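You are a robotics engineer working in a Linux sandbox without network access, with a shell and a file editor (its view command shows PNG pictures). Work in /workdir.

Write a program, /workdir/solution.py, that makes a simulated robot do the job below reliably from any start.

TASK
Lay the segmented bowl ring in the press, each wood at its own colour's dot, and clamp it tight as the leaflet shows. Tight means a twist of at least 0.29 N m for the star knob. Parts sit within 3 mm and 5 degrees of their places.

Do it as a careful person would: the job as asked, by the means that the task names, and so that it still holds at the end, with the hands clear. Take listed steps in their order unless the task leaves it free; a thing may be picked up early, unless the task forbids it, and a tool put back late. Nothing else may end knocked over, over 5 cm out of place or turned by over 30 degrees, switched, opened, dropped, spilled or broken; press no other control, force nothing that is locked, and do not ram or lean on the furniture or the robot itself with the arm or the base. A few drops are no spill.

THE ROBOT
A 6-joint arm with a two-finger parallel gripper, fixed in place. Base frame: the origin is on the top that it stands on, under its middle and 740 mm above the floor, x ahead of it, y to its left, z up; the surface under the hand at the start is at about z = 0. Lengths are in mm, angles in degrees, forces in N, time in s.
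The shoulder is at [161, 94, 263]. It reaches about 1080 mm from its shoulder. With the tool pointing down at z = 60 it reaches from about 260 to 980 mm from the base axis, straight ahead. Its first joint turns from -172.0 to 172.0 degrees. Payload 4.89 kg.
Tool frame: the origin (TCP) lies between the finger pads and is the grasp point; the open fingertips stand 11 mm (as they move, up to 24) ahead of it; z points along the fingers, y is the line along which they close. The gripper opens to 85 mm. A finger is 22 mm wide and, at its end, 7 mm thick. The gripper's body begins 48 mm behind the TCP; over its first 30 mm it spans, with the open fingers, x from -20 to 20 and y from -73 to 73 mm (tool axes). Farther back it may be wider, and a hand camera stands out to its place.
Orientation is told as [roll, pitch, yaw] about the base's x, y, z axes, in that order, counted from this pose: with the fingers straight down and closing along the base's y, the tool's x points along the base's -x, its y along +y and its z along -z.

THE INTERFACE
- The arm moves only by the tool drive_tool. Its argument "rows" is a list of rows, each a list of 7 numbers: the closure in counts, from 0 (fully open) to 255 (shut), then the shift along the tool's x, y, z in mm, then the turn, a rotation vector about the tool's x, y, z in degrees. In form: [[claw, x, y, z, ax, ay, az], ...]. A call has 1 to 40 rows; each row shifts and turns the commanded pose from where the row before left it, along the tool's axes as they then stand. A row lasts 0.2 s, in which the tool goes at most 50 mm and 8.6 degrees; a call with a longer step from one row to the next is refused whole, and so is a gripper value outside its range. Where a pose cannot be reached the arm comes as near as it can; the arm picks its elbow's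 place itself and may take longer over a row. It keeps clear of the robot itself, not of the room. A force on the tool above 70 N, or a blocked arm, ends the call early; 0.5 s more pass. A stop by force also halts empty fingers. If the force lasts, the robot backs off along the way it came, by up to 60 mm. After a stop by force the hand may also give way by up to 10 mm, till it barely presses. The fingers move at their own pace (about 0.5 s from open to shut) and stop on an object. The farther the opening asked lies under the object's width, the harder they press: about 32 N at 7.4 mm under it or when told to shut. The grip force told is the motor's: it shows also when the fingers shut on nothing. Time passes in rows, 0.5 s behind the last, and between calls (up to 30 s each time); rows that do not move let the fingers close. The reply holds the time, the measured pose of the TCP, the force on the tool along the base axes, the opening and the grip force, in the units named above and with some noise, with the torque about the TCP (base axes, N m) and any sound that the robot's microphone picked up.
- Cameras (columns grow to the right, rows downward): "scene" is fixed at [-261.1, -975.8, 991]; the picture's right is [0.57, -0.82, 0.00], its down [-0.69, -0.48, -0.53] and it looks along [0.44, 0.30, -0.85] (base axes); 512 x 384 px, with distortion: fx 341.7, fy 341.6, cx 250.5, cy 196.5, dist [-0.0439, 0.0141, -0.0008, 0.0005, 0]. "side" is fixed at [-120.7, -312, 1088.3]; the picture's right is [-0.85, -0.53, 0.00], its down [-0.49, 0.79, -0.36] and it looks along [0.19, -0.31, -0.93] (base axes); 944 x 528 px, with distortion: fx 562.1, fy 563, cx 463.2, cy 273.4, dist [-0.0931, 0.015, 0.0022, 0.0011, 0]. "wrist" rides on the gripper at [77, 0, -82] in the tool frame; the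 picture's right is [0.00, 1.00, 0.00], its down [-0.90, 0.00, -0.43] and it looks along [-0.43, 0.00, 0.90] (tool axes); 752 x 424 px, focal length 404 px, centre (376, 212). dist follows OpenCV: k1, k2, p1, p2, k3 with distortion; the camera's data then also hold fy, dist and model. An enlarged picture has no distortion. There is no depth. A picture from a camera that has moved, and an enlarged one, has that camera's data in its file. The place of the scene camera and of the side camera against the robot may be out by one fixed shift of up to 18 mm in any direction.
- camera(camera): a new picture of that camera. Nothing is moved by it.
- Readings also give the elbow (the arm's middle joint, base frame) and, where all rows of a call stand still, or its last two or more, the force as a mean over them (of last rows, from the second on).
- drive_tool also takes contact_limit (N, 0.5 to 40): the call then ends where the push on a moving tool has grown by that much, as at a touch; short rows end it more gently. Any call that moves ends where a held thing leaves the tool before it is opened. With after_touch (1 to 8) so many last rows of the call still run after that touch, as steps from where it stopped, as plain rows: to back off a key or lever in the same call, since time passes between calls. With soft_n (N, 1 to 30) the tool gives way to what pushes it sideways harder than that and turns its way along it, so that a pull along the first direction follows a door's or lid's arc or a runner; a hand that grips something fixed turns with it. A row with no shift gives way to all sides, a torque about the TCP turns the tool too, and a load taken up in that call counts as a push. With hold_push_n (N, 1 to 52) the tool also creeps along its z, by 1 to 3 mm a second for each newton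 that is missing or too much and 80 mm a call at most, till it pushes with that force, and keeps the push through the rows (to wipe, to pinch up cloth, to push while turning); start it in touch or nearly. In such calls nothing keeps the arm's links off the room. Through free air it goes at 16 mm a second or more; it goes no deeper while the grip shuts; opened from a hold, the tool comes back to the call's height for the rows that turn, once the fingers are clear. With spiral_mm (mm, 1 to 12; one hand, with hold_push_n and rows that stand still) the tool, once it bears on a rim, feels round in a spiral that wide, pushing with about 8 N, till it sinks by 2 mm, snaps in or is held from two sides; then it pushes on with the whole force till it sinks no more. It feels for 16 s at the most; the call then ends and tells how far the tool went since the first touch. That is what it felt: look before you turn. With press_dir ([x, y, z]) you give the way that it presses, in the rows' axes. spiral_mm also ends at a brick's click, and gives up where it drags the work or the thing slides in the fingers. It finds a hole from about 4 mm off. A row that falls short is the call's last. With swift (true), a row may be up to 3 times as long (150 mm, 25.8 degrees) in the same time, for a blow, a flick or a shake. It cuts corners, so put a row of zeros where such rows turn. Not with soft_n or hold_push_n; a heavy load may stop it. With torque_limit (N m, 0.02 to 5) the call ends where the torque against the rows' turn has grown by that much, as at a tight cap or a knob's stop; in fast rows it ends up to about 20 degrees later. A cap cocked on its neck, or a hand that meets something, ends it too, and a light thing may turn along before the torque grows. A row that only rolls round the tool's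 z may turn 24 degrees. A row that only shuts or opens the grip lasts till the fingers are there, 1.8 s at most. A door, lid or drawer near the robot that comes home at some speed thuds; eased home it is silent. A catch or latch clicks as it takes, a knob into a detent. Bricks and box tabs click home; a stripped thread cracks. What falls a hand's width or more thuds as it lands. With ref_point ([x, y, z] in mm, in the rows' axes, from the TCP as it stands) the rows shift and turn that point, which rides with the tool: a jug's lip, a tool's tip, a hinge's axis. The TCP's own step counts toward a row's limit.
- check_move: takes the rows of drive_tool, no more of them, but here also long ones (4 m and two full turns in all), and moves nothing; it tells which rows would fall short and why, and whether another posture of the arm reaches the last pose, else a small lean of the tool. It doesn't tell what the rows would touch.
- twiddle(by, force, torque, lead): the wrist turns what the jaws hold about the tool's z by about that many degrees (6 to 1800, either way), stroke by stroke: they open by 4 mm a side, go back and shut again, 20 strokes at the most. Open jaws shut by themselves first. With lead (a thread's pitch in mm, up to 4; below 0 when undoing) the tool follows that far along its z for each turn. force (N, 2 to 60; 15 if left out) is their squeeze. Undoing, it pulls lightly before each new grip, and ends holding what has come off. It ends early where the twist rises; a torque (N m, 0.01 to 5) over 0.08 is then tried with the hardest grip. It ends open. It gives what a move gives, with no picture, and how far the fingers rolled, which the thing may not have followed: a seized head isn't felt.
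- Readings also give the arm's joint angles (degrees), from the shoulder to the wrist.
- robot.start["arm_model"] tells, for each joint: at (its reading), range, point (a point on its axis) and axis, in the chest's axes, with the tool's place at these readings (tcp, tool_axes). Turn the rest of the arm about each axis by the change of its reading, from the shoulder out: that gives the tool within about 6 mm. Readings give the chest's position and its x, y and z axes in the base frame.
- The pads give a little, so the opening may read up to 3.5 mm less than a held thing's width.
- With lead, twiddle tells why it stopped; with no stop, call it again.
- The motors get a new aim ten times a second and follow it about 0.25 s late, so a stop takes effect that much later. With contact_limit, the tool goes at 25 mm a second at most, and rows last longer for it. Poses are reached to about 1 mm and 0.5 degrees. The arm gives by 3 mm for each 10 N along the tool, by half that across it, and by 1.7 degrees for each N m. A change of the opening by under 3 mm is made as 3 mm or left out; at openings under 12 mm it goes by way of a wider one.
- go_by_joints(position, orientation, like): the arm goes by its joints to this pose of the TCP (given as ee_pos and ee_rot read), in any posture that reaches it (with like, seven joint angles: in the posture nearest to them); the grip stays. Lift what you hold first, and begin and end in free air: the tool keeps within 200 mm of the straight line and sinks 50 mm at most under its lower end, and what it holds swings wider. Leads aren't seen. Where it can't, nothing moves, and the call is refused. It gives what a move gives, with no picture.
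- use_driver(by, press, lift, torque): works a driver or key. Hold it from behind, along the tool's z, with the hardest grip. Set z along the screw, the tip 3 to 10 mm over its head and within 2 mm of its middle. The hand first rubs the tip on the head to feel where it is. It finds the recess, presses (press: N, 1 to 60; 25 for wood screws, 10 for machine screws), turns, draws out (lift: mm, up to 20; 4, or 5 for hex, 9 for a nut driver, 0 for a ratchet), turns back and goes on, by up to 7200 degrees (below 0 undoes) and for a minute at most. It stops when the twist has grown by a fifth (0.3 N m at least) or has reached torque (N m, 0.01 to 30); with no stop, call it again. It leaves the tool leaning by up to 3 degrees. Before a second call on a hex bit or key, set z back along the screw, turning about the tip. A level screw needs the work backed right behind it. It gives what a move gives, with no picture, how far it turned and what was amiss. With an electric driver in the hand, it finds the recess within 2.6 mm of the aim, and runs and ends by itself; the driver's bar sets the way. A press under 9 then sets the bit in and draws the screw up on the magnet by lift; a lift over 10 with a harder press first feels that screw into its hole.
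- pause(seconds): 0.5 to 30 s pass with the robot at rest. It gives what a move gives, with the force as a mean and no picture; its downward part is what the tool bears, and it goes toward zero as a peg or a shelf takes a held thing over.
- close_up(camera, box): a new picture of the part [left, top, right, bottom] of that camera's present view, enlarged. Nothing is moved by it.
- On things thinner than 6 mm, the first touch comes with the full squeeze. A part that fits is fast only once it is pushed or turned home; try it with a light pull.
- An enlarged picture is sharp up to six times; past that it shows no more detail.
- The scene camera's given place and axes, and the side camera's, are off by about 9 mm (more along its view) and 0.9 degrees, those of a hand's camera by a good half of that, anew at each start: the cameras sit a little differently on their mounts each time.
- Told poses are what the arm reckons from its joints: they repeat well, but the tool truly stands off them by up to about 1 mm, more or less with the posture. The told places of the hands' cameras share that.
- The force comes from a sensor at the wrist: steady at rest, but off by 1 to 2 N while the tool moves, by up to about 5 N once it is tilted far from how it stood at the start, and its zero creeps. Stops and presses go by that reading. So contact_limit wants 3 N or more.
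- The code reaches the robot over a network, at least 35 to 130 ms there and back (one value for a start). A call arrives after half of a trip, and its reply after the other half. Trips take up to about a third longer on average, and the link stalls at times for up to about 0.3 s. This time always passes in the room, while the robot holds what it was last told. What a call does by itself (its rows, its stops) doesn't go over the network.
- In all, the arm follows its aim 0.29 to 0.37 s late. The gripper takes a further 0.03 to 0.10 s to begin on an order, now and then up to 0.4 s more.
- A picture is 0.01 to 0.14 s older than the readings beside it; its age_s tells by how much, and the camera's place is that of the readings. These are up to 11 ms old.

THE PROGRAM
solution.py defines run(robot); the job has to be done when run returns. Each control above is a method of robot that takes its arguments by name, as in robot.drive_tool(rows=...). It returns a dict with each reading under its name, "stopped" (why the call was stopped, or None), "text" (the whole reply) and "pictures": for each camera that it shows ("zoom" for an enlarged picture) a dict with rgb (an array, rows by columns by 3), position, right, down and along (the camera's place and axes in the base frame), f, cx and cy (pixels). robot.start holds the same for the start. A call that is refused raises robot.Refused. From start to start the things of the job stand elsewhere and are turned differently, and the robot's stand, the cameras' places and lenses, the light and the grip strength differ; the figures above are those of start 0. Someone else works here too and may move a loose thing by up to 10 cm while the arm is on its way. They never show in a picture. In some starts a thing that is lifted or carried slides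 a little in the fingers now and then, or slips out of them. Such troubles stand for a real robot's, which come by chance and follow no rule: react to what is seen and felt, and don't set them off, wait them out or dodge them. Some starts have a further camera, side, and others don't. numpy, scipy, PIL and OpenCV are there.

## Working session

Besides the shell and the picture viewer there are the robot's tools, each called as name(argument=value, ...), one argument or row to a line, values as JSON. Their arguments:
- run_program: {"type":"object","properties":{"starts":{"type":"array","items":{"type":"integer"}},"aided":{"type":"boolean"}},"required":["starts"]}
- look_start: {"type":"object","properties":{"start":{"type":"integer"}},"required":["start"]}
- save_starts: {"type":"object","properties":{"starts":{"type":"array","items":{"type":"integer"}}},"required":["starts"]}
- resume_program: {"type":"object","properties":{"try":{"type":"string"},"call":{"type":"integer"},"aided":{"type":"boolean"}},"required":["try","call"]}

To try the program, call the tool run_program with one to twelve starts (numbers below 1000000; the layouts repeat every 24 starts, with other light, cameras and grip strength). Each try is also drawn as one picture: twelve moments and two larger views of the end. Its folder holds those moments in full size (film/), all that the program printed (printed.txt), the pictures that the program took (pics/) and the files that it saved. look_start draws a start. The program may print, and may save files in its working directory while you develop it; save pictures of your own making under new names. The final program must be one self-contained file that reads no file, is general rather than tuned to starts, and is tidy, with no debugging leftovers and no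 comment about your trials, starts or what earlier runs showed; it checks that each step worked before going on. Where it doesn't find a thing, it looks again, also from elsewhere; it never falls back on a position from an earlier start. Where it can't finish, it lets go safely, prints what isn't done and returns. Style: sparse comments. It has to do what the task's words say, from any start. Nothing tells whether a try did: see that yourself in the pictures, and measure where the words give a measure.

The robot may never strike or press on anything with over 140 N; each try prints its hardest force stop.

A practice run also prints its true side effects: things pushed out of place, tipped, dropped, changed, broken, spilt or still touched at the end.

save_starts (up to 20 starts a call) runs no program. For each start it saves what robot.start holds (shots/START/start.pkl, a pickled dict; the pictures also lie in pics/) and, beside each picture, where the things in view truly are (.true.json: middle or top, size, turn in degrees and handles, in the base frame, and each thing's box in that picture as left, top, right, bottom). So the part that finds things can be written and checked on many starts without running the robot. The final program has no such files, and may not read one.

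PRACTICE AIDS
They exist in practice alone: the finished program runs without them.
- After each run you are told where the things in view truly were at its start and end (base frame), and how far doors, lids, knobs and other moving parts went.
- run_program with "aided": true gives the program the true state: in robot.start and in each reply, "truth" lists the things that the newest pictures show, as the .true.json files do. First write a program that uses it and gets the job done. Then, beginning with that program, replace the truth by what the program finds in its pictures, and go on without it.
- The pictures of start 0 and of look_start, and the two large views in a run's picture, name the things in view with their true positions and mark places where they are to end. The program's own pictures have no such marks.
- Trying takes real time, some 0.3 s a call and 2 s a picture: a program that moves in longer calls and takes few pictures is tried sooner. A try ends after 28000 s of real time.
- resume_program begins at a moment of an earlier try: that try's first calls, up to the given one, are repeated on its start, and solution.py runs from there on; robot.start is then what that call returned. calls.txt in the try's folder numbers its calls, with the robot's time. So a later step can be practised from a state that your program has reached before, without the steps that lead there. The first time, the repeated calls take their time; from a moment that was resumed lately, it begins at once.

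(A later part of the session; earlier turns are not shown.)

run_program(
  starts=[108,109,110,111,112,113,114,115,116,117,118,124],
  aided=true,
)

```text
start 108: the program ran to its end; ended at 632 s after 404 calls; force stops 0; side effects: none; picture: runs/030_start108/film.png
truly, at the start (base frame, mm): maple segment middle [280.0, -766.0, 11.0], turned 94.0 degrees; walnut segment middle [172.0, -692.0, 11.0], turned 141.0 degrees; maple segment middle [347.0, -754.0, 11.0], turned -86.0 degrees; padauk segment middle [427.0, -632.0, 11.0], turned 63.0 degrees; maple segment middle [349.0, -621.0, 11.0], turned 20.0 degrees; walnut segment middle [204.0, -819.0, 11.0], turned 156.0 degrees; maple segment middle [417.0, -712.0, 11.0], turned -37.0 degrees; padauk segment middle [82.0, -561.0, 11.0], turned 107.0 degrees; maple segment middle [131.0, -460.0, 11.0], turned -47.0 degrees; walnut segment middle [130.0, -866.0, 11.0], turned -51.0 degrees; maple segment middle [455.0, -820.0, 11.0], turned 69.0 degrees; padauk segment middle [327.0, -861.0, 11.0], turned -28.0 degrees; pressure disc middle [314.0, -156.0, 16.0], turned 3.0 degrees; steel collar middle [128.0, -303.0, 5.0], turned 12.0 degrees; star knob middle [223.0, -280.0, 12.0], turned -170.0 degrees; segment press leaflet middle [586.0, -458.0, 133.0], turned -90.0 degrees
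truly, at the end (base frame, mm): maple segment middle [300.0, -367.0, 29.0], turned 90.0 degrees; walnut segment middle [227.0, -440.0, 29.0], turned -180.0 degrees; maple segment middle [300.0, -513.0, 29.0], turned -90.0 degrees; padauk segment middle [373.0, -439.0, 29.0], turned 0.0 degrees; maple segment middle [363.0, -403.0, 29.0], turned 30.0 degrees; walnut segment middle [336.0, -377.0, 29.0], turned 60.0 degrees; maple segment middle [363.0, -476.0, 29.0], turned -30.0 degrees; padauk segment middle [264.0, -377.0, 29.0], turned 120.0 degrees; maple segment middle [237.0, -477.0, 29.0], turned -149.0 degrees; walnut segment middle [336.0, -503.0, 29.0], turned -60.0 degrees; maple segment middle [237.0, -403.0, 29.0], turned 150.0 degrees; padauk segment middle [264.0, -503.0, 29.0], turned -120.0 degrees; pressure disc middle [300.0, -440.0, 56.0], turned -27.0 degrees; steel collar middle [300.0, -440.0, 77.0], turned 44.0 degrees; star knob middle [300.0, -440.0, 94.0], turned 173.0 degrees; segment press leaflet middle [586.0, -458.0, 133.0], turned -90.0 degrees
padauk: the part wasn't gripped
end: tight=True placed=15 t=632s calls=404 pics=62 cpu=59

start 109: the program ran to its end; ended at 642 s after 414 calls; force stops 0; side effects: none; picture: runs/030_start109/film.png
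truly, at the start (base frame, mm): maple segment middle [213.0, -714.0, 11.0], turned -114.0 degrees; walnut segment middle [188.0, -658.0, 11.0], turned -86.0 degrees; maple segment middle [340.0, -779.0, 11.0], turned -84.0 degrees; padauk segment middle [408.0, -643.0, 11.0], turned 26.0 degrees; maple segment middle [350.0, -609.0, 11.0], turned -30.0 degrees; walnut segment middle [210.0, -807.0, 11.0], turned 57.0 degrees; maple segment middle [374.0, -711.0, 11.0], turned -29.0 degrees; padauk segment middle [47.0, -635.0, 11.0], turned 26.0 degrees; maple segment middle [282.0, -650.0, 11.0], turned 152.0 degrees; walnut segment middle [81.0, -833.0, 11.0], turned -24.0 degrees; maple segment middle [544.0, -830.0, 11.0], turned 107.0 degrees; padauk segment middle [339.0, -847.0, 11.0], turned 175.0 degrees; pressure disc middle [409.0, -192.0, 16.0], turned 150.0 degrees; steel collar middle [114.0, -253.0, 5.0], turned 106.0 degrees; star knob middle [246.0, -117.0, 12.0], turned -20.0 degrees; segment press leaflet middle [559.0, -548.0, 133.0], turned -94.0 degrees
truly, at the end (base frame, mm): maple segment middle [237.0, -477.0, 29.0], turned -151.0 degrees; walnut segment middle [337.0, -503.0, 29.0], turned -60.0 degrees; maple segment middle [363.0, -403.0, 29.0], turned 30.0 degrees; padauk segment middle [373.0, -439.0, 29.0], turned 0.0 degrees; maple segment middle [364.0, -476.0, 29.0], turned -30.0 degrees; walnut segment middle [336.0, -377.0, 29.0], turned 60.0 degrees; maple segment middle [300.0, -513.0, 29.0], turned -90.0 degrees; padauk segment middle [263.0, -378.0, 29.0], turned 120.0 degrees; maple segment middle [236.0, -404.0, 29.0], turned 150.0 degrees; walnut segment middle [227.0, -441.0, 29.0], turned 180.0 degrees; maple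 segment middle [300.0, -367.0, 29.0], turned 90.0 degrees; padauk segment middle [264.0, -504.0, 29.0], turned -121.0 degrees; pressure disc middle [300.0, -441.0, 56.0], turned 120.0 degrees; steel collar middle [300.0, -441.0, 77.0], turned 135.0 degrees; star knob middle [300.0, -440.0, 94.0], turned -67.0 degrees; segment press leaflet middle [559.0, -548.0, 133.0], turned -94.0 degrees
end: tight=True placed=15 t=642s calls=414 pics=60 cpu=52

start 110: the program ran to its end; ended at 744 s after 462 calls; force stops 0; side effects: none; picture: runs/030_start110/film.png
truly, at the start (base frame, mm): maple segment middle [731.0, -454.0, 11.0], turned 22.0 degrees; walnut segment middle [759.0, -515.0, 11.0], turned -33.0 degrees; maple segment middle [929.0, -278.0, 11.0], turned -87.0 degrees; padauk segment middle [800.0, -313.0, 11.0], turned -30.0 degrees; maple segment middle [745.0, -356.0, 11.0], turned -80.0 degrees; walnut segment middle [868.0, -574.0, 11.0], turned 94.0 degrees; maple segment middle [877.0, -322.0, 11.0], turned 51.0 degrees; padauk segment middle [649.0, -489.0, 11.0], turned 154.0 degrees; maple segment middle [685.0, -401.0, 11.0], turned -90.0 degrees; walnut segment middle [807.0, -629.0, 11.0], turned 144.0 degrees; maple segment middle [883.0, -417.0, 11.0], turned 54.0 degrees; padauk segment middle [828.0, -475.0, 11.0], turned -124.0 degrees; pressure disc middle [331.0, -55.0, 16.0], turned 127.0 degrees; steel collar middle [464.0, -102.0, 5.0], turned -70.0 degrees; star knob middle [435.0, -335.0, 12.0], turned -75.0 degrees; segment press leaflet middle [722.0, 32.0, 133.0], turned -40.0 degrees
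truly, at the end (base frame, mm): maple segment middle [665.0, -223.0, 29.0], turned 16.0 degrees; walnut segment middle [664.0, -261.0, 29.0], turned -15.0 degrees; maple segment middle [524.0, -260.0, 29.0], turned -165.0 degrees; padauk segment middle [645.0, -189.0, 29.0], turned 45.0 degrees; maple segment middle [645.0, -293.0, 29.0], turned -45.0 degrees; walnut segment middle [575.0, -170.0, 29.0], turned 105.0 degrees; maple segment middle [613.0, -170.0, 29.0], turned 75.0 degrees; padauk segment middle [524.0, -222.0, 29.0], turned 165.0 degrees; maple segment middle [575.0, -311.0, 29.0], turned -105.0 degrees; walnut segment middle [543.0, -292.0, 29.0], turned -135.0 degrees; maple segment middle [543.0, -189.0, 29.0], turned 135.0 degrees; padauk segment middle [613.0, -311.0, 29.0], turned -75.0 degrees; pressure disc middle [594.0, -240.0, 56.0], turned 121.0 degrees; steel collar middle [594.0, -241.0, 77.0], turned -70.0 degrees; star knob middle [594.0, -240.0, 94.0], turned -97.0 degrees; segment press leaflet middle [722.0, 32.0, 133.0], turned -40.0 degrees
padauk: the part slipped out
end: tight=True placed=15 t=744s calls=462 pics=65 cpu=65

start 111: the program ran to its end; ended at 650 s after 420 calls; force stops 0; side effects: none; picture: runs/030_start111/film.png
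truly, at the start (base frame, mm): maple segment middle [221.0, -739.0, 11.0], turned 5.0 degrees; walnut segment middle [-6.0, -676.0, 11.0], turned -102.0 degrees; maple segment middle [418.0, -829.0, 11.0], turned -17.0 degrees; padauk segment middle [410.0, -726.0, 11.0], turned 19.0 degrees; maple segment middle [334.0, -717.0, 11.0], turned -130.0 degrees; walnut segment middle [326.0, -867.0, 11.0], turned 16.0 degrees; maple segment middle [336.0, -796.0, 11.0], turned 170.0 degrees; padauk segment middle [109.0, -718.0, 11.0], turned -52.0 degrees; maple segment middle [276.0, -732.0, 11.0], turned 12.0 degrees; walnut segment middle [216.0, -946.0, 11.0], turned -88.0 degrees; maple segment middle [486.0, -918.0, 11.0], turned -60.0 degrees; padauk segment middle [289.0, -949.0, 11.0], turned 60.0 degrees; pressure disc middle [456.0, -210.0, 16.0], turned -69.0 degrees; steel collar middle [411.0, -371.0, 5.0], turned 14.0 degrees; star knob middle [81.0, -405.0, 12.0], turned -71.0 degrees; green pencil middle [259.0, -65.0, 86.0], turned 90.0 degrees
truly, at the end (base frame, mm): maple segment middle [363.0, -576.0, 29.0], turned -30.0 degrees; walnut segment middle [337.0, -603.0, 29.0], turned -59.0 degrees; maple segment middle [300.0, -467.0, 29.0], turned 90.0 degrees; padauk segment middle [373.0, -539.0, 29.0], turned 1.0 degrees; maple segment middle [301.0, -613.0, 29.0], turned -90.0 degrees; walnut segment middle [336.0, -476.0, 29.0], turned 61.0 degrees; maple segment middle [238.0, -577.0, 29.0], turned -150.0 degrees; padauk segment middle [264.0, -603.0, 29.0], turned -120.0 degrees; maple segment middle [363.0, -503.0, 29.0], turned 30.0 degrees; walnut segment middle [227.0, -541.0, 29.0], turned -179.0 degrees; maple segment middle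 [237.0, -504.0, 29.0], turned 150.0 degrees; padauk segment middle [263.0, -477.0, 29.0], turned 120.0 degrees; pressure disc middle [301.0, -540.0, 56.0], turned -98.0 degrees; steel collar middle [300.0, -540.0, 77.0], turned -16.0 degrees; star knob middle [300.0, -540.0, 94.0], turned -68.0 degrees; segment press leaflet middle [578.0, -598.0, 133.0], turned -85.0 degrees
end: tight=True placed=15 t=650s calls=420 pics=59 cpu=50

start 112: the program ran to its end; ended at 766 s after 460 calls; force stops 0; side effects: none; picture: runs/030_start112/film.png
truly, at the start (base frame, mm): maple segment middle [203.0, -832.0, 11.0], turned 23.0 degrees; walnut segment middle [105.0, -743.0, 11.0], turned -65.0 degrees; maple segment middle [340.0, -878.0, 11.0], turned 22.0 degrees; padauk segment middle [392.0, -762.0, 11.0], turned -18.0 degrees; maple segment middle [275.0, -767.0, 11.0], turned -19.0 degrees; walnut segment middle [212.0, -983.0, 11.0], turned 171.0 degrees; maple segment middle [282.0, -846.0, 11.0], turned 8.0 degrees; padauk segment middle [34.0, -637.0, 11.0], turned 163.0 degrees; maple segment middle [169.0, -765.0, 11.0], turned 90.0 degrees; walnut segment middle [90.0, -870.0, 11.0], turned -136.0 degrees; maple segment middle [460.0, -853.0, 11.0], turned 109.0 degrees; padauk segment middle [371.0, -944.0, 11.0], turned 11.0 degrees; pressure disc middle [341.0, -331.0, 16.0], turned 175.0 degrees; steel collar middle [216.0, -380.0, 5.0], turned 25.0 degrees; star knob middle [108.0, -417.0, 12.0], turned 159.0 degrees
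truly, at the end (base frame, mm): maple segment middle [252.0, -663.0, 29.0], turned -89.0 degrees; walnut segment middle [288.0, -653.0, 29.0], turned -59.0 degrees; maple segment middle [251.0, -517.0, 29.0], turned 90.0 degrees; padauk segment middle [323.0, -590.0, 29.0], turned 0.0 degrees; maple segment middle [314.0, -626.0, 29.0], turned -29.0 degrees; walnut segment middle [287.0, -527.0, 29.0], turned 60.0 degrees; maple segment middle [313.0, -554.0, 29.0], turned 30.0 degrees; padauk segment middle [215.0, -654.0, 29.0], turned -119.0 degrees; maple segment middle [188.0, -552.0, 29.0], turned 149.0 degrees; walnut segment middle [177.0, -588.0, 29.0], turned 179.0 degrees; maple segment middle [187.0, -626.0, 29.0], turned -151.0 degrees; padauk segment middle [215.0, -526.0, 29.0], turned 119.0 degrees; pressure disc middle [250.0, -590.0, 56.0], turned 145.0 degrees; steel collar middle [250.0, -590.0, 77.0], turned 26.0 degrees; star knob middle [250.0, -590.0, 94.0], turned 144.0 degrees; segment press leaflet middle [548.0, -584.0, 133.0], turned -89.0 degrees
maple: the part wasn't gripped
maple: the part slipped out
end: tight=True placed=15 t=766s calls=460 pics=68 cpu=77

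start 113: the program ran to its end; ended at 669 s after 421 calls; force stops 0; side effects: none; picture: runs/030_start113/film.png
truly, at the start (base frame, mm): maple segment middle [132.0, -578.0, 11.0], turned 108.0 degrees; walnut segment middle [154.0, -675.0, 11.0], turned -114.0 degrees; maple segment middle [413.0, -700.0, 11.0], turned 7.0 degrees; padauk segment middle [417.0, -615.0, 11.0], turned 0.0 degrees; maple segment middle [334.0, -627.0, 11.0], turned -13.0 degrees; walnut segment middle [213.0, -787.0, 11.0], turned -151.0 degrees; maple segment middle [295.0, -737.0, 11.0], turned 8.0 degrees; padauk segment middle [195.0, -606.0, 11.0], turned -24.0 degrees; maple segment middle [285.0, -630.0, 11.0], turned 5.0 degrees; walnut segment middle [110.0, -749.0, 11.0], turned -104.0 degrees; maple segment middle [398.0, -818.0, 11.0], turned -13.0 degrees; padauk segment middle [294.0, -805.0, 11.0], turned 0.0 degrees; pressure disc middle [411.0, -186.0, 16.0], turned 82.0 degrees; steel collar middle [120.0, -277.0, 5.0], turned 89.0 degrees; star knob middle [210.0, -95.0, 12.0], turned -5.0 degrees
truly, at the end (base frame, mm): maple segment middle [237.0, -404.0, 29.0], turned 150.0 degrees; walnut segment middle [337.0, -503.0, 29.0], turned -60.0 degrees; maple segment middle [301.0, -513.0, 29.0], turned -90.0 degrees; padauk segment middle [373.0, -440.0, 29.0], turned 0.0 degrees; maple segment middle [364.0, -477.0, 29.0], turned -30.0 degrees; walnut segment middle [336.0, -377.0, 29.0], turned 60.0 degrees; maple segment middle [299.0, -367.0, 29.0], turned 90.0 degrees; padauk segment middle [264.0, -504.0, 29.0], turned -120.0 degrees; maple segment middle [363.0, -404.0, 29.0], turned 30.0 degrees; walnut segment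 middle [227.0, -440.0, 29.0], turned -180.0 degrees; maple segment middle [237.0, -476.0, 29.0], turned -150.0 degrees; padauk segment middle [263.0, -377.0, 29.0], turned 120.0 degrees; pressure disc middle [300.0, -441.0, 56.0], turned 53.0 degrees; steel collar middle [300.0, -440.0, 77.0], turned 119.0 degrees; star knob middle [300.0, -440.0, 94.0], turned -72.0 degrees; segment press leaflet middle [558.0, -528.0, 133.0], turned -87.0 degrees
knob: the part wasn't gripped
end: tight=True placed=15 t=669s calls=421 pics=61 cpu=70

start 114: the program ran to its end; ended at 656 s after 447 calls; force stops 0; side effects: none; picture: runs/030_start114/film.png
truly, at the start (base frame, mm): maple segment middle [265.0, -765.0, 11.0], turned 63.0 degrees; walnut segment middle [191.0, -740.0, 11.0], turned 0.0 degrees; maple segment middle [438.0, -750.0, 11.0], turned -116.0 degrees; padauk segment middle [431.0, -661.0, 11.0], turned -88.0 degrees; maple segment middle [319.0, -644.0, 11.0], turned 103.0 degrees; walnut segment middle [390.0, -859.0, 11.0], turned -147.0 degrees; maple segment middle [361.0, -724.0, 11.0], turned -175.0 degrees; padauk segment middle [219.0, -658.0, 11.0], turned -176.0 degrees; maple segment middle [377.0, -654.0, 11.0], turned 1.0 degrees; walnut segment middle [39.0, -789.0, 11.0], turned 161.0 degrees; maple segment middle [541.0, -790.0, 11.0], turned -132.0 degrees; padauk segment middle [325.0, -957.0, 11.0], turned -38.0 degrees; pressure disc middle [334.0, -211.0, 16.0], turned -155.0 degrees; steel collar middle [92.0, -348.0, 5.0], turned 121.0 degrees; star knob middle [103.0, -532.0, 12.0], turned -171.0 degrees; segment press leaflet middle [584.0, -530.0, 133.0], turned -90.0 degrees
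truly, at the end (base frame, mm): maple segment middle [301.0, -417.0, 29.0], turned 91.0 degrees; walnut segment middle [337.0, -553.0, 29.0], turned -60.0 degrees; maple segment middle [300.0, -563.0, 29.0], turned -90.0 degrees; padauk segment middle [373.0, -490.0, 29.0], turned 0.0 degrees; maple segment middle [237.0, -453.0, 29.0], turned 150.0 degrees; walnut segment middle [337.0, -427.0, 29.0], turned 61.0 degrees; maple segment middle [237.0, -526.0, 29.0], turned -150.0 degrees; padauk segment middle [264.0, -553.0, 29.0], turned -120.0 degrees; maple segment middle [363.0, -527.0, 29.0], turned -30.0 degrees; walnut segment middle [227.0, -490.0, 29.0], turned -180.0 degrees; maple segment middle [363.0, -454.0, 29.0], turned 30.0 degrees; padauk segment middle [264.0, -427.0, 29.0], turned 120.0 degrees; pressure disc middle [300.0, -490.0, 56.0], turned 175.0 degrees; steel collar middle [300.0, -490.0, 77.0], turned 151.0 degrees; star knob middle [300.0, -490.0, 94.0], turned 171.0 degrees; segment press leaflet middle [584.0, -530.0, 133.0], turned -90.0 degrees
end: tight=True placed=15 t=656s calls=447 pics=60 cpu=55

start 115: the program ran to its end; ended at 788 s after 550 calls; force stops 0; side effects: none; picture: runs/030_start115/film.png
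truly, at the start (base frame, mm): maple segment middle [85.0, -849.0, 11.0], turned -49.0 degrees; walnut segment middle [50.0, -701.0, 11.0], turned 73.0 degrees; maple segment middle [396.0, -812.0, 11.0], turned 70.0 degrees; padauk segment middle [367.0, -746.0, 11.0], turned 67.0 degrees; maple segment middle [291.0, -759.0, 11.0], turned 142.0 degrees; walnut segment middle [264.0, -989.0, 11.0], turned -172.0 degrees; maple segment middle [292.0, -867.0, 11.0], turned -8.0 degrees; padauk segment middle [83.0, -651.0, 11.0], turned 84.0 degrees; maple segment middle [194.0, -737.0, 11.0], turned 72.0 degrees; walnut segment middle [-1.0, -849.0, 11.0], turned -91.0 degrees; maple segment middle [469.0, -897.0, 11.0], turned -113.0 degrees; padauk segment middle [217.0, -814.0, 11.0], turned -46.0 degrees; pressure disc middle [279.0, -309.0, 16.0], turned -163.0 degrees; steel collar middle [104.0, -486.0, 5.0], turned 39.0 degrees; star knob middle [26.0, -442.0, 12.0], turned 10.0 degrees
truly, at the end (base frame, mm): maple segment middle [250.0, -663.0, 29.0], turned -90.0 degrees; walnut segment middle [288.0, -528.0, 29.0], turned 59.0 degrees; maple segment middle [314.0, -555.0, 29.0], turned 29.0 degrees; padauk segment middle [323.0, -591.0, 29.0], turned -1.0 degrees; maple segment middle [187.0, -554.0, 29.0], turned 150.0 degrees; walnut segment middle [177.0, -590.0, 29.0], turned -179.0 degrees; maple segment middle [313.0, -627.0, 29.0], turned -31.0 degrees; padauk segment middle [213.0, -527.0, 29.0], turned 120.0 degrees; maple segment middle [252.0, -517.0, 29.0], turned 88.0 degrees; walnut segment middle [287.0, -654.0, 29.0], turned -60.0 degrees; maple segment middle [188.0, -627.0, 29.0], turned -150.0 degrees; padauk segment middle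 [214.0, -653.0, 29.0], turned -120.0 degrees; pressure disc middle [250.0, -589.0, 56.0], turned -163.0 degrees; steel collar middle [250.0, -590.0, 77.0], turned 69.0 degrees; star knob middle [49.0, -450.0, 12.0], turned 0.0 degrees; turned pen middle [170.0, -116.0, 79.0], turned 90.0 degrees
padauk: the part wasn't gripped
Stopped: the knob part can't be put in. Not done: 1 x knob, the tightening.
end: tight=False placed=14 t=788s calls=550 pics=74 cpu=77

start 116: the program ran to its end; ended at 871 s after 499 calls; force stops 0; side effects: none; picture: runs/030_start116/film.png
truly, at the start (base frame, mm): maple segment middle [769.0, -443.0, 11.0], turned 100.0 degrees; walnut segment middle [613.0, -571.0, 11.0], turned 120.0 degrees; maple segment middle [900.0, -365.0, 11.0], turned -167.0 degrees; padauk segment middle [893.0, -276.0, 11.0], turned -89.0 degrees; maple segment middle [834.0, -326.0, 11.0], turned 31.0 degrees; walnut segment middle [895.0, -570.0, 11.0], turned 10.0 degrees; maple segment middle [901.0, -439.0, 11.0], turned 47.0 degrees; padauk segment middle [684.0, -483.0, 11.0], turned 107.0 degrees; maple segment middle [754.0, -367.0, 11.0], turned -17.0 degrees; walnut segment middle [740.0, -551.0, 11.0], turned -15.0 degrees; maple segment middle [876.0, -491.0, 11.0], turned 108.0 degrees; padauk segment middle [1025.0, -406.0, 11.0], turned 115.0 degrees; pressure disc middle [370.0, -47.0, 16.0], turned 132.0 degrees; steel collar middle [487.0, -132.0, 5.0], turned 115.0 degrees; star knob middle [587.0, -25.0, 12.0], turned -59.0 degrees; turned pen middle [273.0, 38.0, 79.0], turned 135.0 degrees
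truly, at the end (base frame, mm): maple segment middle [612.0, -190.0, 29.0], turned 137.0 degrees; walnut segment middle [614.0, -293.0, 29.0], turned -134.0 degrees; maple segment middle [595.0, -261.0, 29.0], turned -164.0 degrees; padauk segment middle [684.0, -311.0, 29.0], turned -75.0 degrees; maple segment middle [736.0, -222.0, 29.0], turned 15.0 degrees; walnut segment middle [647.0, -170.0, 29.0], turned 105.0 degrees; maple segment middle [716.0, -292.0, 29.0], turned -45.0 degrees; padauk segment middle [594.0, -223.0, 29.0], turned 166.0 degrees; maple segment middle [647.0, -311.0, 29.0], turned -104.0 degrees; walnut segment middle [736.0, -259.0, 29.0], turned -15.0 degrees; maple segment middle [684.0, -170.0, 29.0], turned 75.0 degrees; padauk segment middle [717.0, -189.0, 29.0], turned 45.0 degrees; pressure disc middle [665.0, -240.0, 56.0], turned 133.0 degrees; steel collar middle [665.0, -241.0, 77.0], turned 114.0 degrees; star knob middle [665.0, -240.0, 94.0], turned -97.0 degrees; segment press leaflet middle [890.0, -41.0, 133.0], turned -44.0 degrees
walnut: the part slipped out
disc: the part slipped out
end: tight=True placed=15 t=871s calls=499 pics=72 cpu=77

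start 117: the program ran to its end; ended at 701 s after 447 calls; force stops 0; side effects: none; picture: runs/030_start117/film.png
truly, at the start (base frame, mm): maple segment middle [243.0, -790.0, 11.0], turned -4.0 degrees; walnut segment middle [143.0, -806.0, 11.0], turned -45.0 degrees; maple segment middle [376.0, -830.0, 11.0], turned -171.0 degrees; padauk segment middle [404.0, -722.0, 11.0], turned -1.0 degrees; maple segment middle [306.0, -734.0, 11.0], turned -5.0 degrees; walnut segment middle [256.0, -898.0, 11.0], turned -107.0 degrees; maple segment middle [357.0, -763.0, 11.0], turned 0.0 degrees; padauk segment middle [149.0, -733.0, 11.0], turned -71.0 degrees; maple segment middle [231.0, -706.0, 11.0], turned 16.0 degrees; walnut segment middle [155.0, -962.0, 11.0], turned 153.0 degrees; maple segment middle [334.0, -983.0, 11.0], turned -99.0 degrees; padauk segment middle [329.0, -891.0, 11.0], turned 0.0 degrees; pressure disc middle [398.0, -277.0, 16.0], turned 69.0 degrees; steel collar middle [29.0, -578.0, 5.0], turned -161.0 degrees; star knob middle [202.0, -296.0, 12.0], turned -18.0 degrees; pen holder leaflet middle [591.0, 220.0, 133.0], turned -90.0 degrees
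truly, at the end (base frame, mm): maple segment middle [300.0, -467.0, 29.0], turned 90.0 degrees; walnut segment middle [337.0, -602.0, 29.0], turned -60.0 degrees; maple segment middle [238.0, -577.0, 29.0], turned -150.0 degrees; padauk segment middle [373.0, -540.0, 29.0], turned 0.0 degrees; maple segment middle [363.0, -576.0, 29.0], turned -30.0 degrees; walnut segment middle [227.0, -540.0, 29.0], turned -180.0 degrees; maple segment middle [300.0, -613.0, 29.0], turned -90.0 degrees; padauk segment middle [264.0, -603.0, 29.0], turned -120.0 degrees; maple segment middle [363.0, -503.0, 29.0], turned 31.0 degrees; walnut segment middle [336.0, -477.0, 29.0], turned 60.0 degrees; maple segment middle [237.0, -503.0, 29.0], turned 150.0 degrees; padauk segment middle [263.0, -477.0, 29.0], turned 120.0 degrees; pressure disc middle [300.0, -540.0, 56.0], turned 39.0 degrees; steel collar middle [300.0, -541.0, 77.0], turned -133.0 degrees; star knob middle [300.0, -540.0, 94.0], turned -39.0 degrees; segment press leaflet middle [550.0, -634.0, 133.0], turned -92.0 degrees
maple: the part slipped out
maple: the part slipped out
end: tight=True placed=15 t=701s calls=447 pics=68 cpu=60

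start 118: the program ran to its end; ended at 656 s after 415 calls; force stops 0; side effects: none; picture: runs/030_start118/film.png
truly, at the start (base frame, mm): maple segment middle [222.0, -830.0, 11.0], turned -48.0 degrees; walnut segment middle [91.0, -838.0, 11.0], turned -84.0 degrees; maple segment middle [362.0, -840.0, 11.0], turned -10.0 degrees; padauk segment middle [340.0, -776.0, 11.0], turned -7.0 degrees; maple segment middle [288.0, -771.0, 11.0], turned -12.0 degrees; walnut segment middle [177.0, -902.0, 11.0], turned 11.0 degrees; maple segment middle [310.0, -857.0, 11.0], turned 5.0 degrees; padauk segment middle [85.0, -718.0, 11.0], turned -42.0 degrees; maple segment middle [193.0, -756.0, 11.0], turned 168.0 degrees; walnut segment middle [17.0, -834.0, 11.0], turned -40.0 degrees; maple segment middle [413.0, -924.0, 11.0], turned 28.0 degrees; padauk segment middle [284.0, -923.0, 11.0], turned -19.0 degrees; pressure disc middle [298.0, -354.0, 16.0], turned -176.0 degrees; steel collar middle [74.0, -421.0, 5.0], turned -96.0 degrees; star knob middle [167.0, -234.0, 12.0], turned -29.0 degrees; segment press leaflet middle [532.0, -603.0, 133.0], turned -85.0 degrees
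truly, at the end (base frame, mm): maple segment middle [250.0, -663.0, 29.0], turned -90.0 degrees; walnut segment middle [287.0, -653.0, 29.0], turned -60.0 degrees; maple segment middle [251.0, -517.0, 29.0], turned 90.0 degrees; padauk segment middle [323.0, -591.0, 29.0], turned 0.0 degrees; maple segment middle [313.0, -627.0, 29.0], turned -30.0 degrees; walnut segment middle [287.0, -527.0, 29.0], turned 60.0 degrees; maple segment middle [314.0, -554.0, 29.0], turned 30.0 degrees; padauk segment middle [214.0, -653.0, 29.0], turned -120.0 degrees; maple segment middle [187.0, -627.0, 29.0], turned -150.0 degrees; walnut segment middle [178.0, -591.0, 29.0], turned 180.0 degrees; maple segment middle [187.0, -553.0, 29.0], turned 150.0 degrees; padauk segment middle [214.0, -527.0, 29.0], turned 120.0 degrees; pressure disc middle [250.0, -590.0, 56.0], turned -177.0 degrees; steel collar middle [250.0, -590.0, 77.0], turned -66.0 degrees; star knob middle [250.0, -590.0, 94.0], turned -68.0 degrees; segment press leaflet middle [532.0, -603.0, 133.0], turned -85.0 degrees
end: tight=True placed=15 t=656s calls=415 pics=59 cpu=50

start 124: the program ran to its end; ended at 626 s after 418 calls; force stops 0; side effects: none; picture: runs/030_start124/film.png
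truly, at the start (base frame, mm): maple segment middle [235.0, -827.0, 11.0], turned 178.0 degrees; walnut segment middle [162.0, -850.0, 11.0], turned 32.0 degrees; maple segment middle [451.0, -736.0, 11.0], turned -24.0 degrees; padauk segment middle [389.0, -734.0, 11.0], turned -55.0 degrees; maple segment middle [317.0, -714.0, 11.0], turned -1.0 degrees; walnut segment middle [290.0, -993.0, 11.0], turned -166.0 degrees; maple segment middle [335.0, -826.0, 11.0], turned 32.0 degrees; padauk segment middle [69.0, -662.0, 11.0], turned 36.0 degrees; maple segment middle [133.0, -687.0, 11.0], turned -133.0 degrees; walnut segment middle [80.0, -886.0, 11.0], turned 126.0 degrees; maple segment middle [464.0, -906.0, 11.0], turned -115.0 degrees; padauk segment middle [358.0, -907.0, 11.0], turned 89.0 degrees; pressure disc middle [360.0, -306.0, 16.0], turned -164.0 degrees; steel collar middle [455.0, -585.0, 5.0], turned 175.0 degrees; star knob middle [186.0, -351.0, 12.0], turned 86.0 degrees
truly, at the end (base frame, mm): maple segment middle [236.0, -505.0, 29.0], turned 150.0 degrees; walnut segment middle [336.0, -477.0, 29.0], turned 60.0 degrees; maple segment middle [363.0, -576.0, 29.0], turned -30.0 degrees; padauk segment middle [264.0, -603.0, 29.0], turned -120.0 degrees; maple segment middle [363.0, -503.0, 29.0], turned 31.0 degrees; walnut segment middle [337.0, -603.0, 29.0], turned -60.0 degrees; maple segment middle [301.0, -613.0, 29.0], turned -89.0 degrees; padauk segment middle [263.0, -477.0, 29.0], turned 120.0 degrees; maple segment middle [237.0, -577.0, 29.0], turned -150.0 degrees; walnut segment middle [227.0, -541.0, 29.0], turned -180.0 degrees; maple segment middle [300.0, -467.0, 29.0], turned 90.0 degrees; padauk segment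 middle [373.0, -539.0, 29.0], turned 0.0 degrees; pressure disc middle [300.0, -541.0, 56.0], turned 166.0 degrees; steel collar middle [300.0, -540.0, 77.0], turned 175.0 degrees; star knob middle [300.0, -540.0, 94.0], turned 50.0 degrees; segment press leaflet middle [591.0, -540.0, 133.0], turned -90.0 degrees
end: tight=True placed=15 t=626s calls=418 pics=60 cpu=48
```

```bash
cd /workdir; grep -v "ring \|fit sight\|  turn\|feel \|look \|notice ->" runs/030_start115/log.txt | awk -F'[][ ]' '$2>=375' | grep -v check_move | cut -c1-170 | tail -40; grep check_move runs/030_start115/log.txt | cut -c1-120 | tail -8
```

```text
[377 564s] approach knob -> Hold(knob[  26.  -441.3   12. ] y40 s0.66 tcp[  27.5 -443.2   28.5] lean12 w50/66 direct=False) true-est [ 0.  -0.7  0. ] yaw -30 tilt 0
[381 572s] pick -> None width 50.0
[387 581s] set_down -> None 
[405 586s] approach knob -> Hold(knob[  49.6 -448.4   12. ] y30 s0.73 tcp[  51.7 -447.1   28.5] lean12 w50/66 direct=False) true-est [ 0.4 -0.6  0. ] yaw -30 tilt 0
[409 595s] pick -> None width 50.0
[415 603s] set_down -> None 
[418 605s] approach knob -> Hold(knob[  50.4 -449.5   12. ] y30 s0.73 tcp[  52.5 -448.3   28.5] lean12 w50/66 direct=False) true-est [-0.4 -0.5  0. ] yaw -30 tilt 0
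[422 613s] pick -> None width 50.0
[428 622s] set_down -> None 
[431 623s] approach knob -> Hold(knob[  49.2 -448.9   12. ] y30 s0.74 tcp[  51.3 -447.7   28.5] lean12 w50/66 direct=False) true-est [-0.2 -1.1  0. ] yaw -30 tilt 0
[436 632s] pick -> None width 50.0
[442 640s] set_down -> None 
[445 642s] approach knob -> Hold(knob[  49.1 -449.5   12. ] y30 s0.74 tcp[  51.2 -448.3   28.5] lean12 w50/66 direct=False) true-est [ 0.9 -0.5  0. ] yaw -30 tilt 0
[449 650s] pick -> None width 50.0
[455 658s] set_down -> None 
[458 660s] approach knob -> Hold(knob[  49.8 -448.8   12. ] y31 s0.73 tcp[  51.9 -447.6   28.5] lean12 w50/66 direct=False) true-est [ 0.2 -1.2  0. ] yaw -30 tilt 0
[462 668s] pick -> None width 50.0
[468 676s] set_down -> None 
[471 677s] approach knob -> Hold(knob[  49.8 -448.9   12. ] y30 s0.74 tcp[  51.9 -447.7   28.5] lean12 w50/66 direct=False) true-est [ 0.2 -1.1  0. ] yaw -30 tilt 0
[477 688s] pick -> None width 50.0
[483 696s] set_down -> None 
[486 698s] approach knob -> Hold(knob[  50.1 -449.1   12. ] y30 s0.74 tcp[  52.2 -447.8   28.5] lean12 w50/66 direct=False) true-est [-0.1 -0.9  0. ] yaw -30 tilt 0
[490 706s] pick -> None width 50.0
[496 714s] set_down -> None 
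[499 716s] approach knob -> Hold(knob[  50.  -449.1   12. ] y30 s0.74 tcp[  52.1 -447.9   28.5] lean12 w50/66 direct=False) true-est [-0.  -0.9  0. ] yaw -31 tilt 0
[503 724s] pick -> None width 50.0
[509 732s] set_down -> None 
[512 734s] approach knob -> Hold(knob[  48.7 -449.9   12. ] y30 s0.73 tcp[  50.8 -448.7   28.5] lean12 w50/66 direct=False) true-est [ 0.3 -1.1  0. ] yaw -31 tilt 0
[516 742s] pick -> None width 50.0
[522 750s] set_down -> None 
[525 752s] approach knob -> Hold(knob[  50.  -449.6   12. ] y29 s0.73 tcp[  52.1 -448.4   28.5] lean12 w50/66 direct=False) true-est [-0.  -0.4  0. ] yaw -30 tilt 0
[529 760s] pick -> None width 50.0
[535 768s] set_down -> None 
[538 770s] approach knob -> Hold(knob[  49.4 -449.3   12. ] y30 s0.73 tcp[  51.5 -448.1   28.5] lean12 w50/66 direct=False) true-est [-0.4 -0.7  0. ] yaw -30 tilt 0
[542 778s] pick -> None width 50.0
[548 786s] set_down -> None 
[395 581s] check_move would fall short: row 3 (row 3: the arm would meet the robot's body; short by 31.0 mm and 0.0 degr
[396 581s] check_move would fall short: row 3 (row 3: the arm would meet the robot's body; short by 29.0 mm and 0.0 degr
[397 581s] check_move would fall short: row 4 (row 4: the arm would meet the robot's body; short by 31.0 mm and 0.0 degr
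[398 581s] check_move would fall short: row 5 (row 5: the arm would meet the robot's body; short by 31.0 mm and 0.0 degr
[399 581s] check_move would fall short: row 5 (row 5: the arm would meet the robot's body; short by 29.0 mm and 0.0 degr
[400 581s] check_move would fall short: row 4 (row 4: the arm would meet the robot's body; short by 31.0 mm and 0.0 degr
[401 581s] check_move would fall short: row 5 (row 5: the arm would meet the robot's body; short by 31.0 mm and 0.0 degr
[402 581s] check_move would fall short: row 5 (row 5: the arm would meet the robot's body; short by 31.0 mm and 0.0 degr
```

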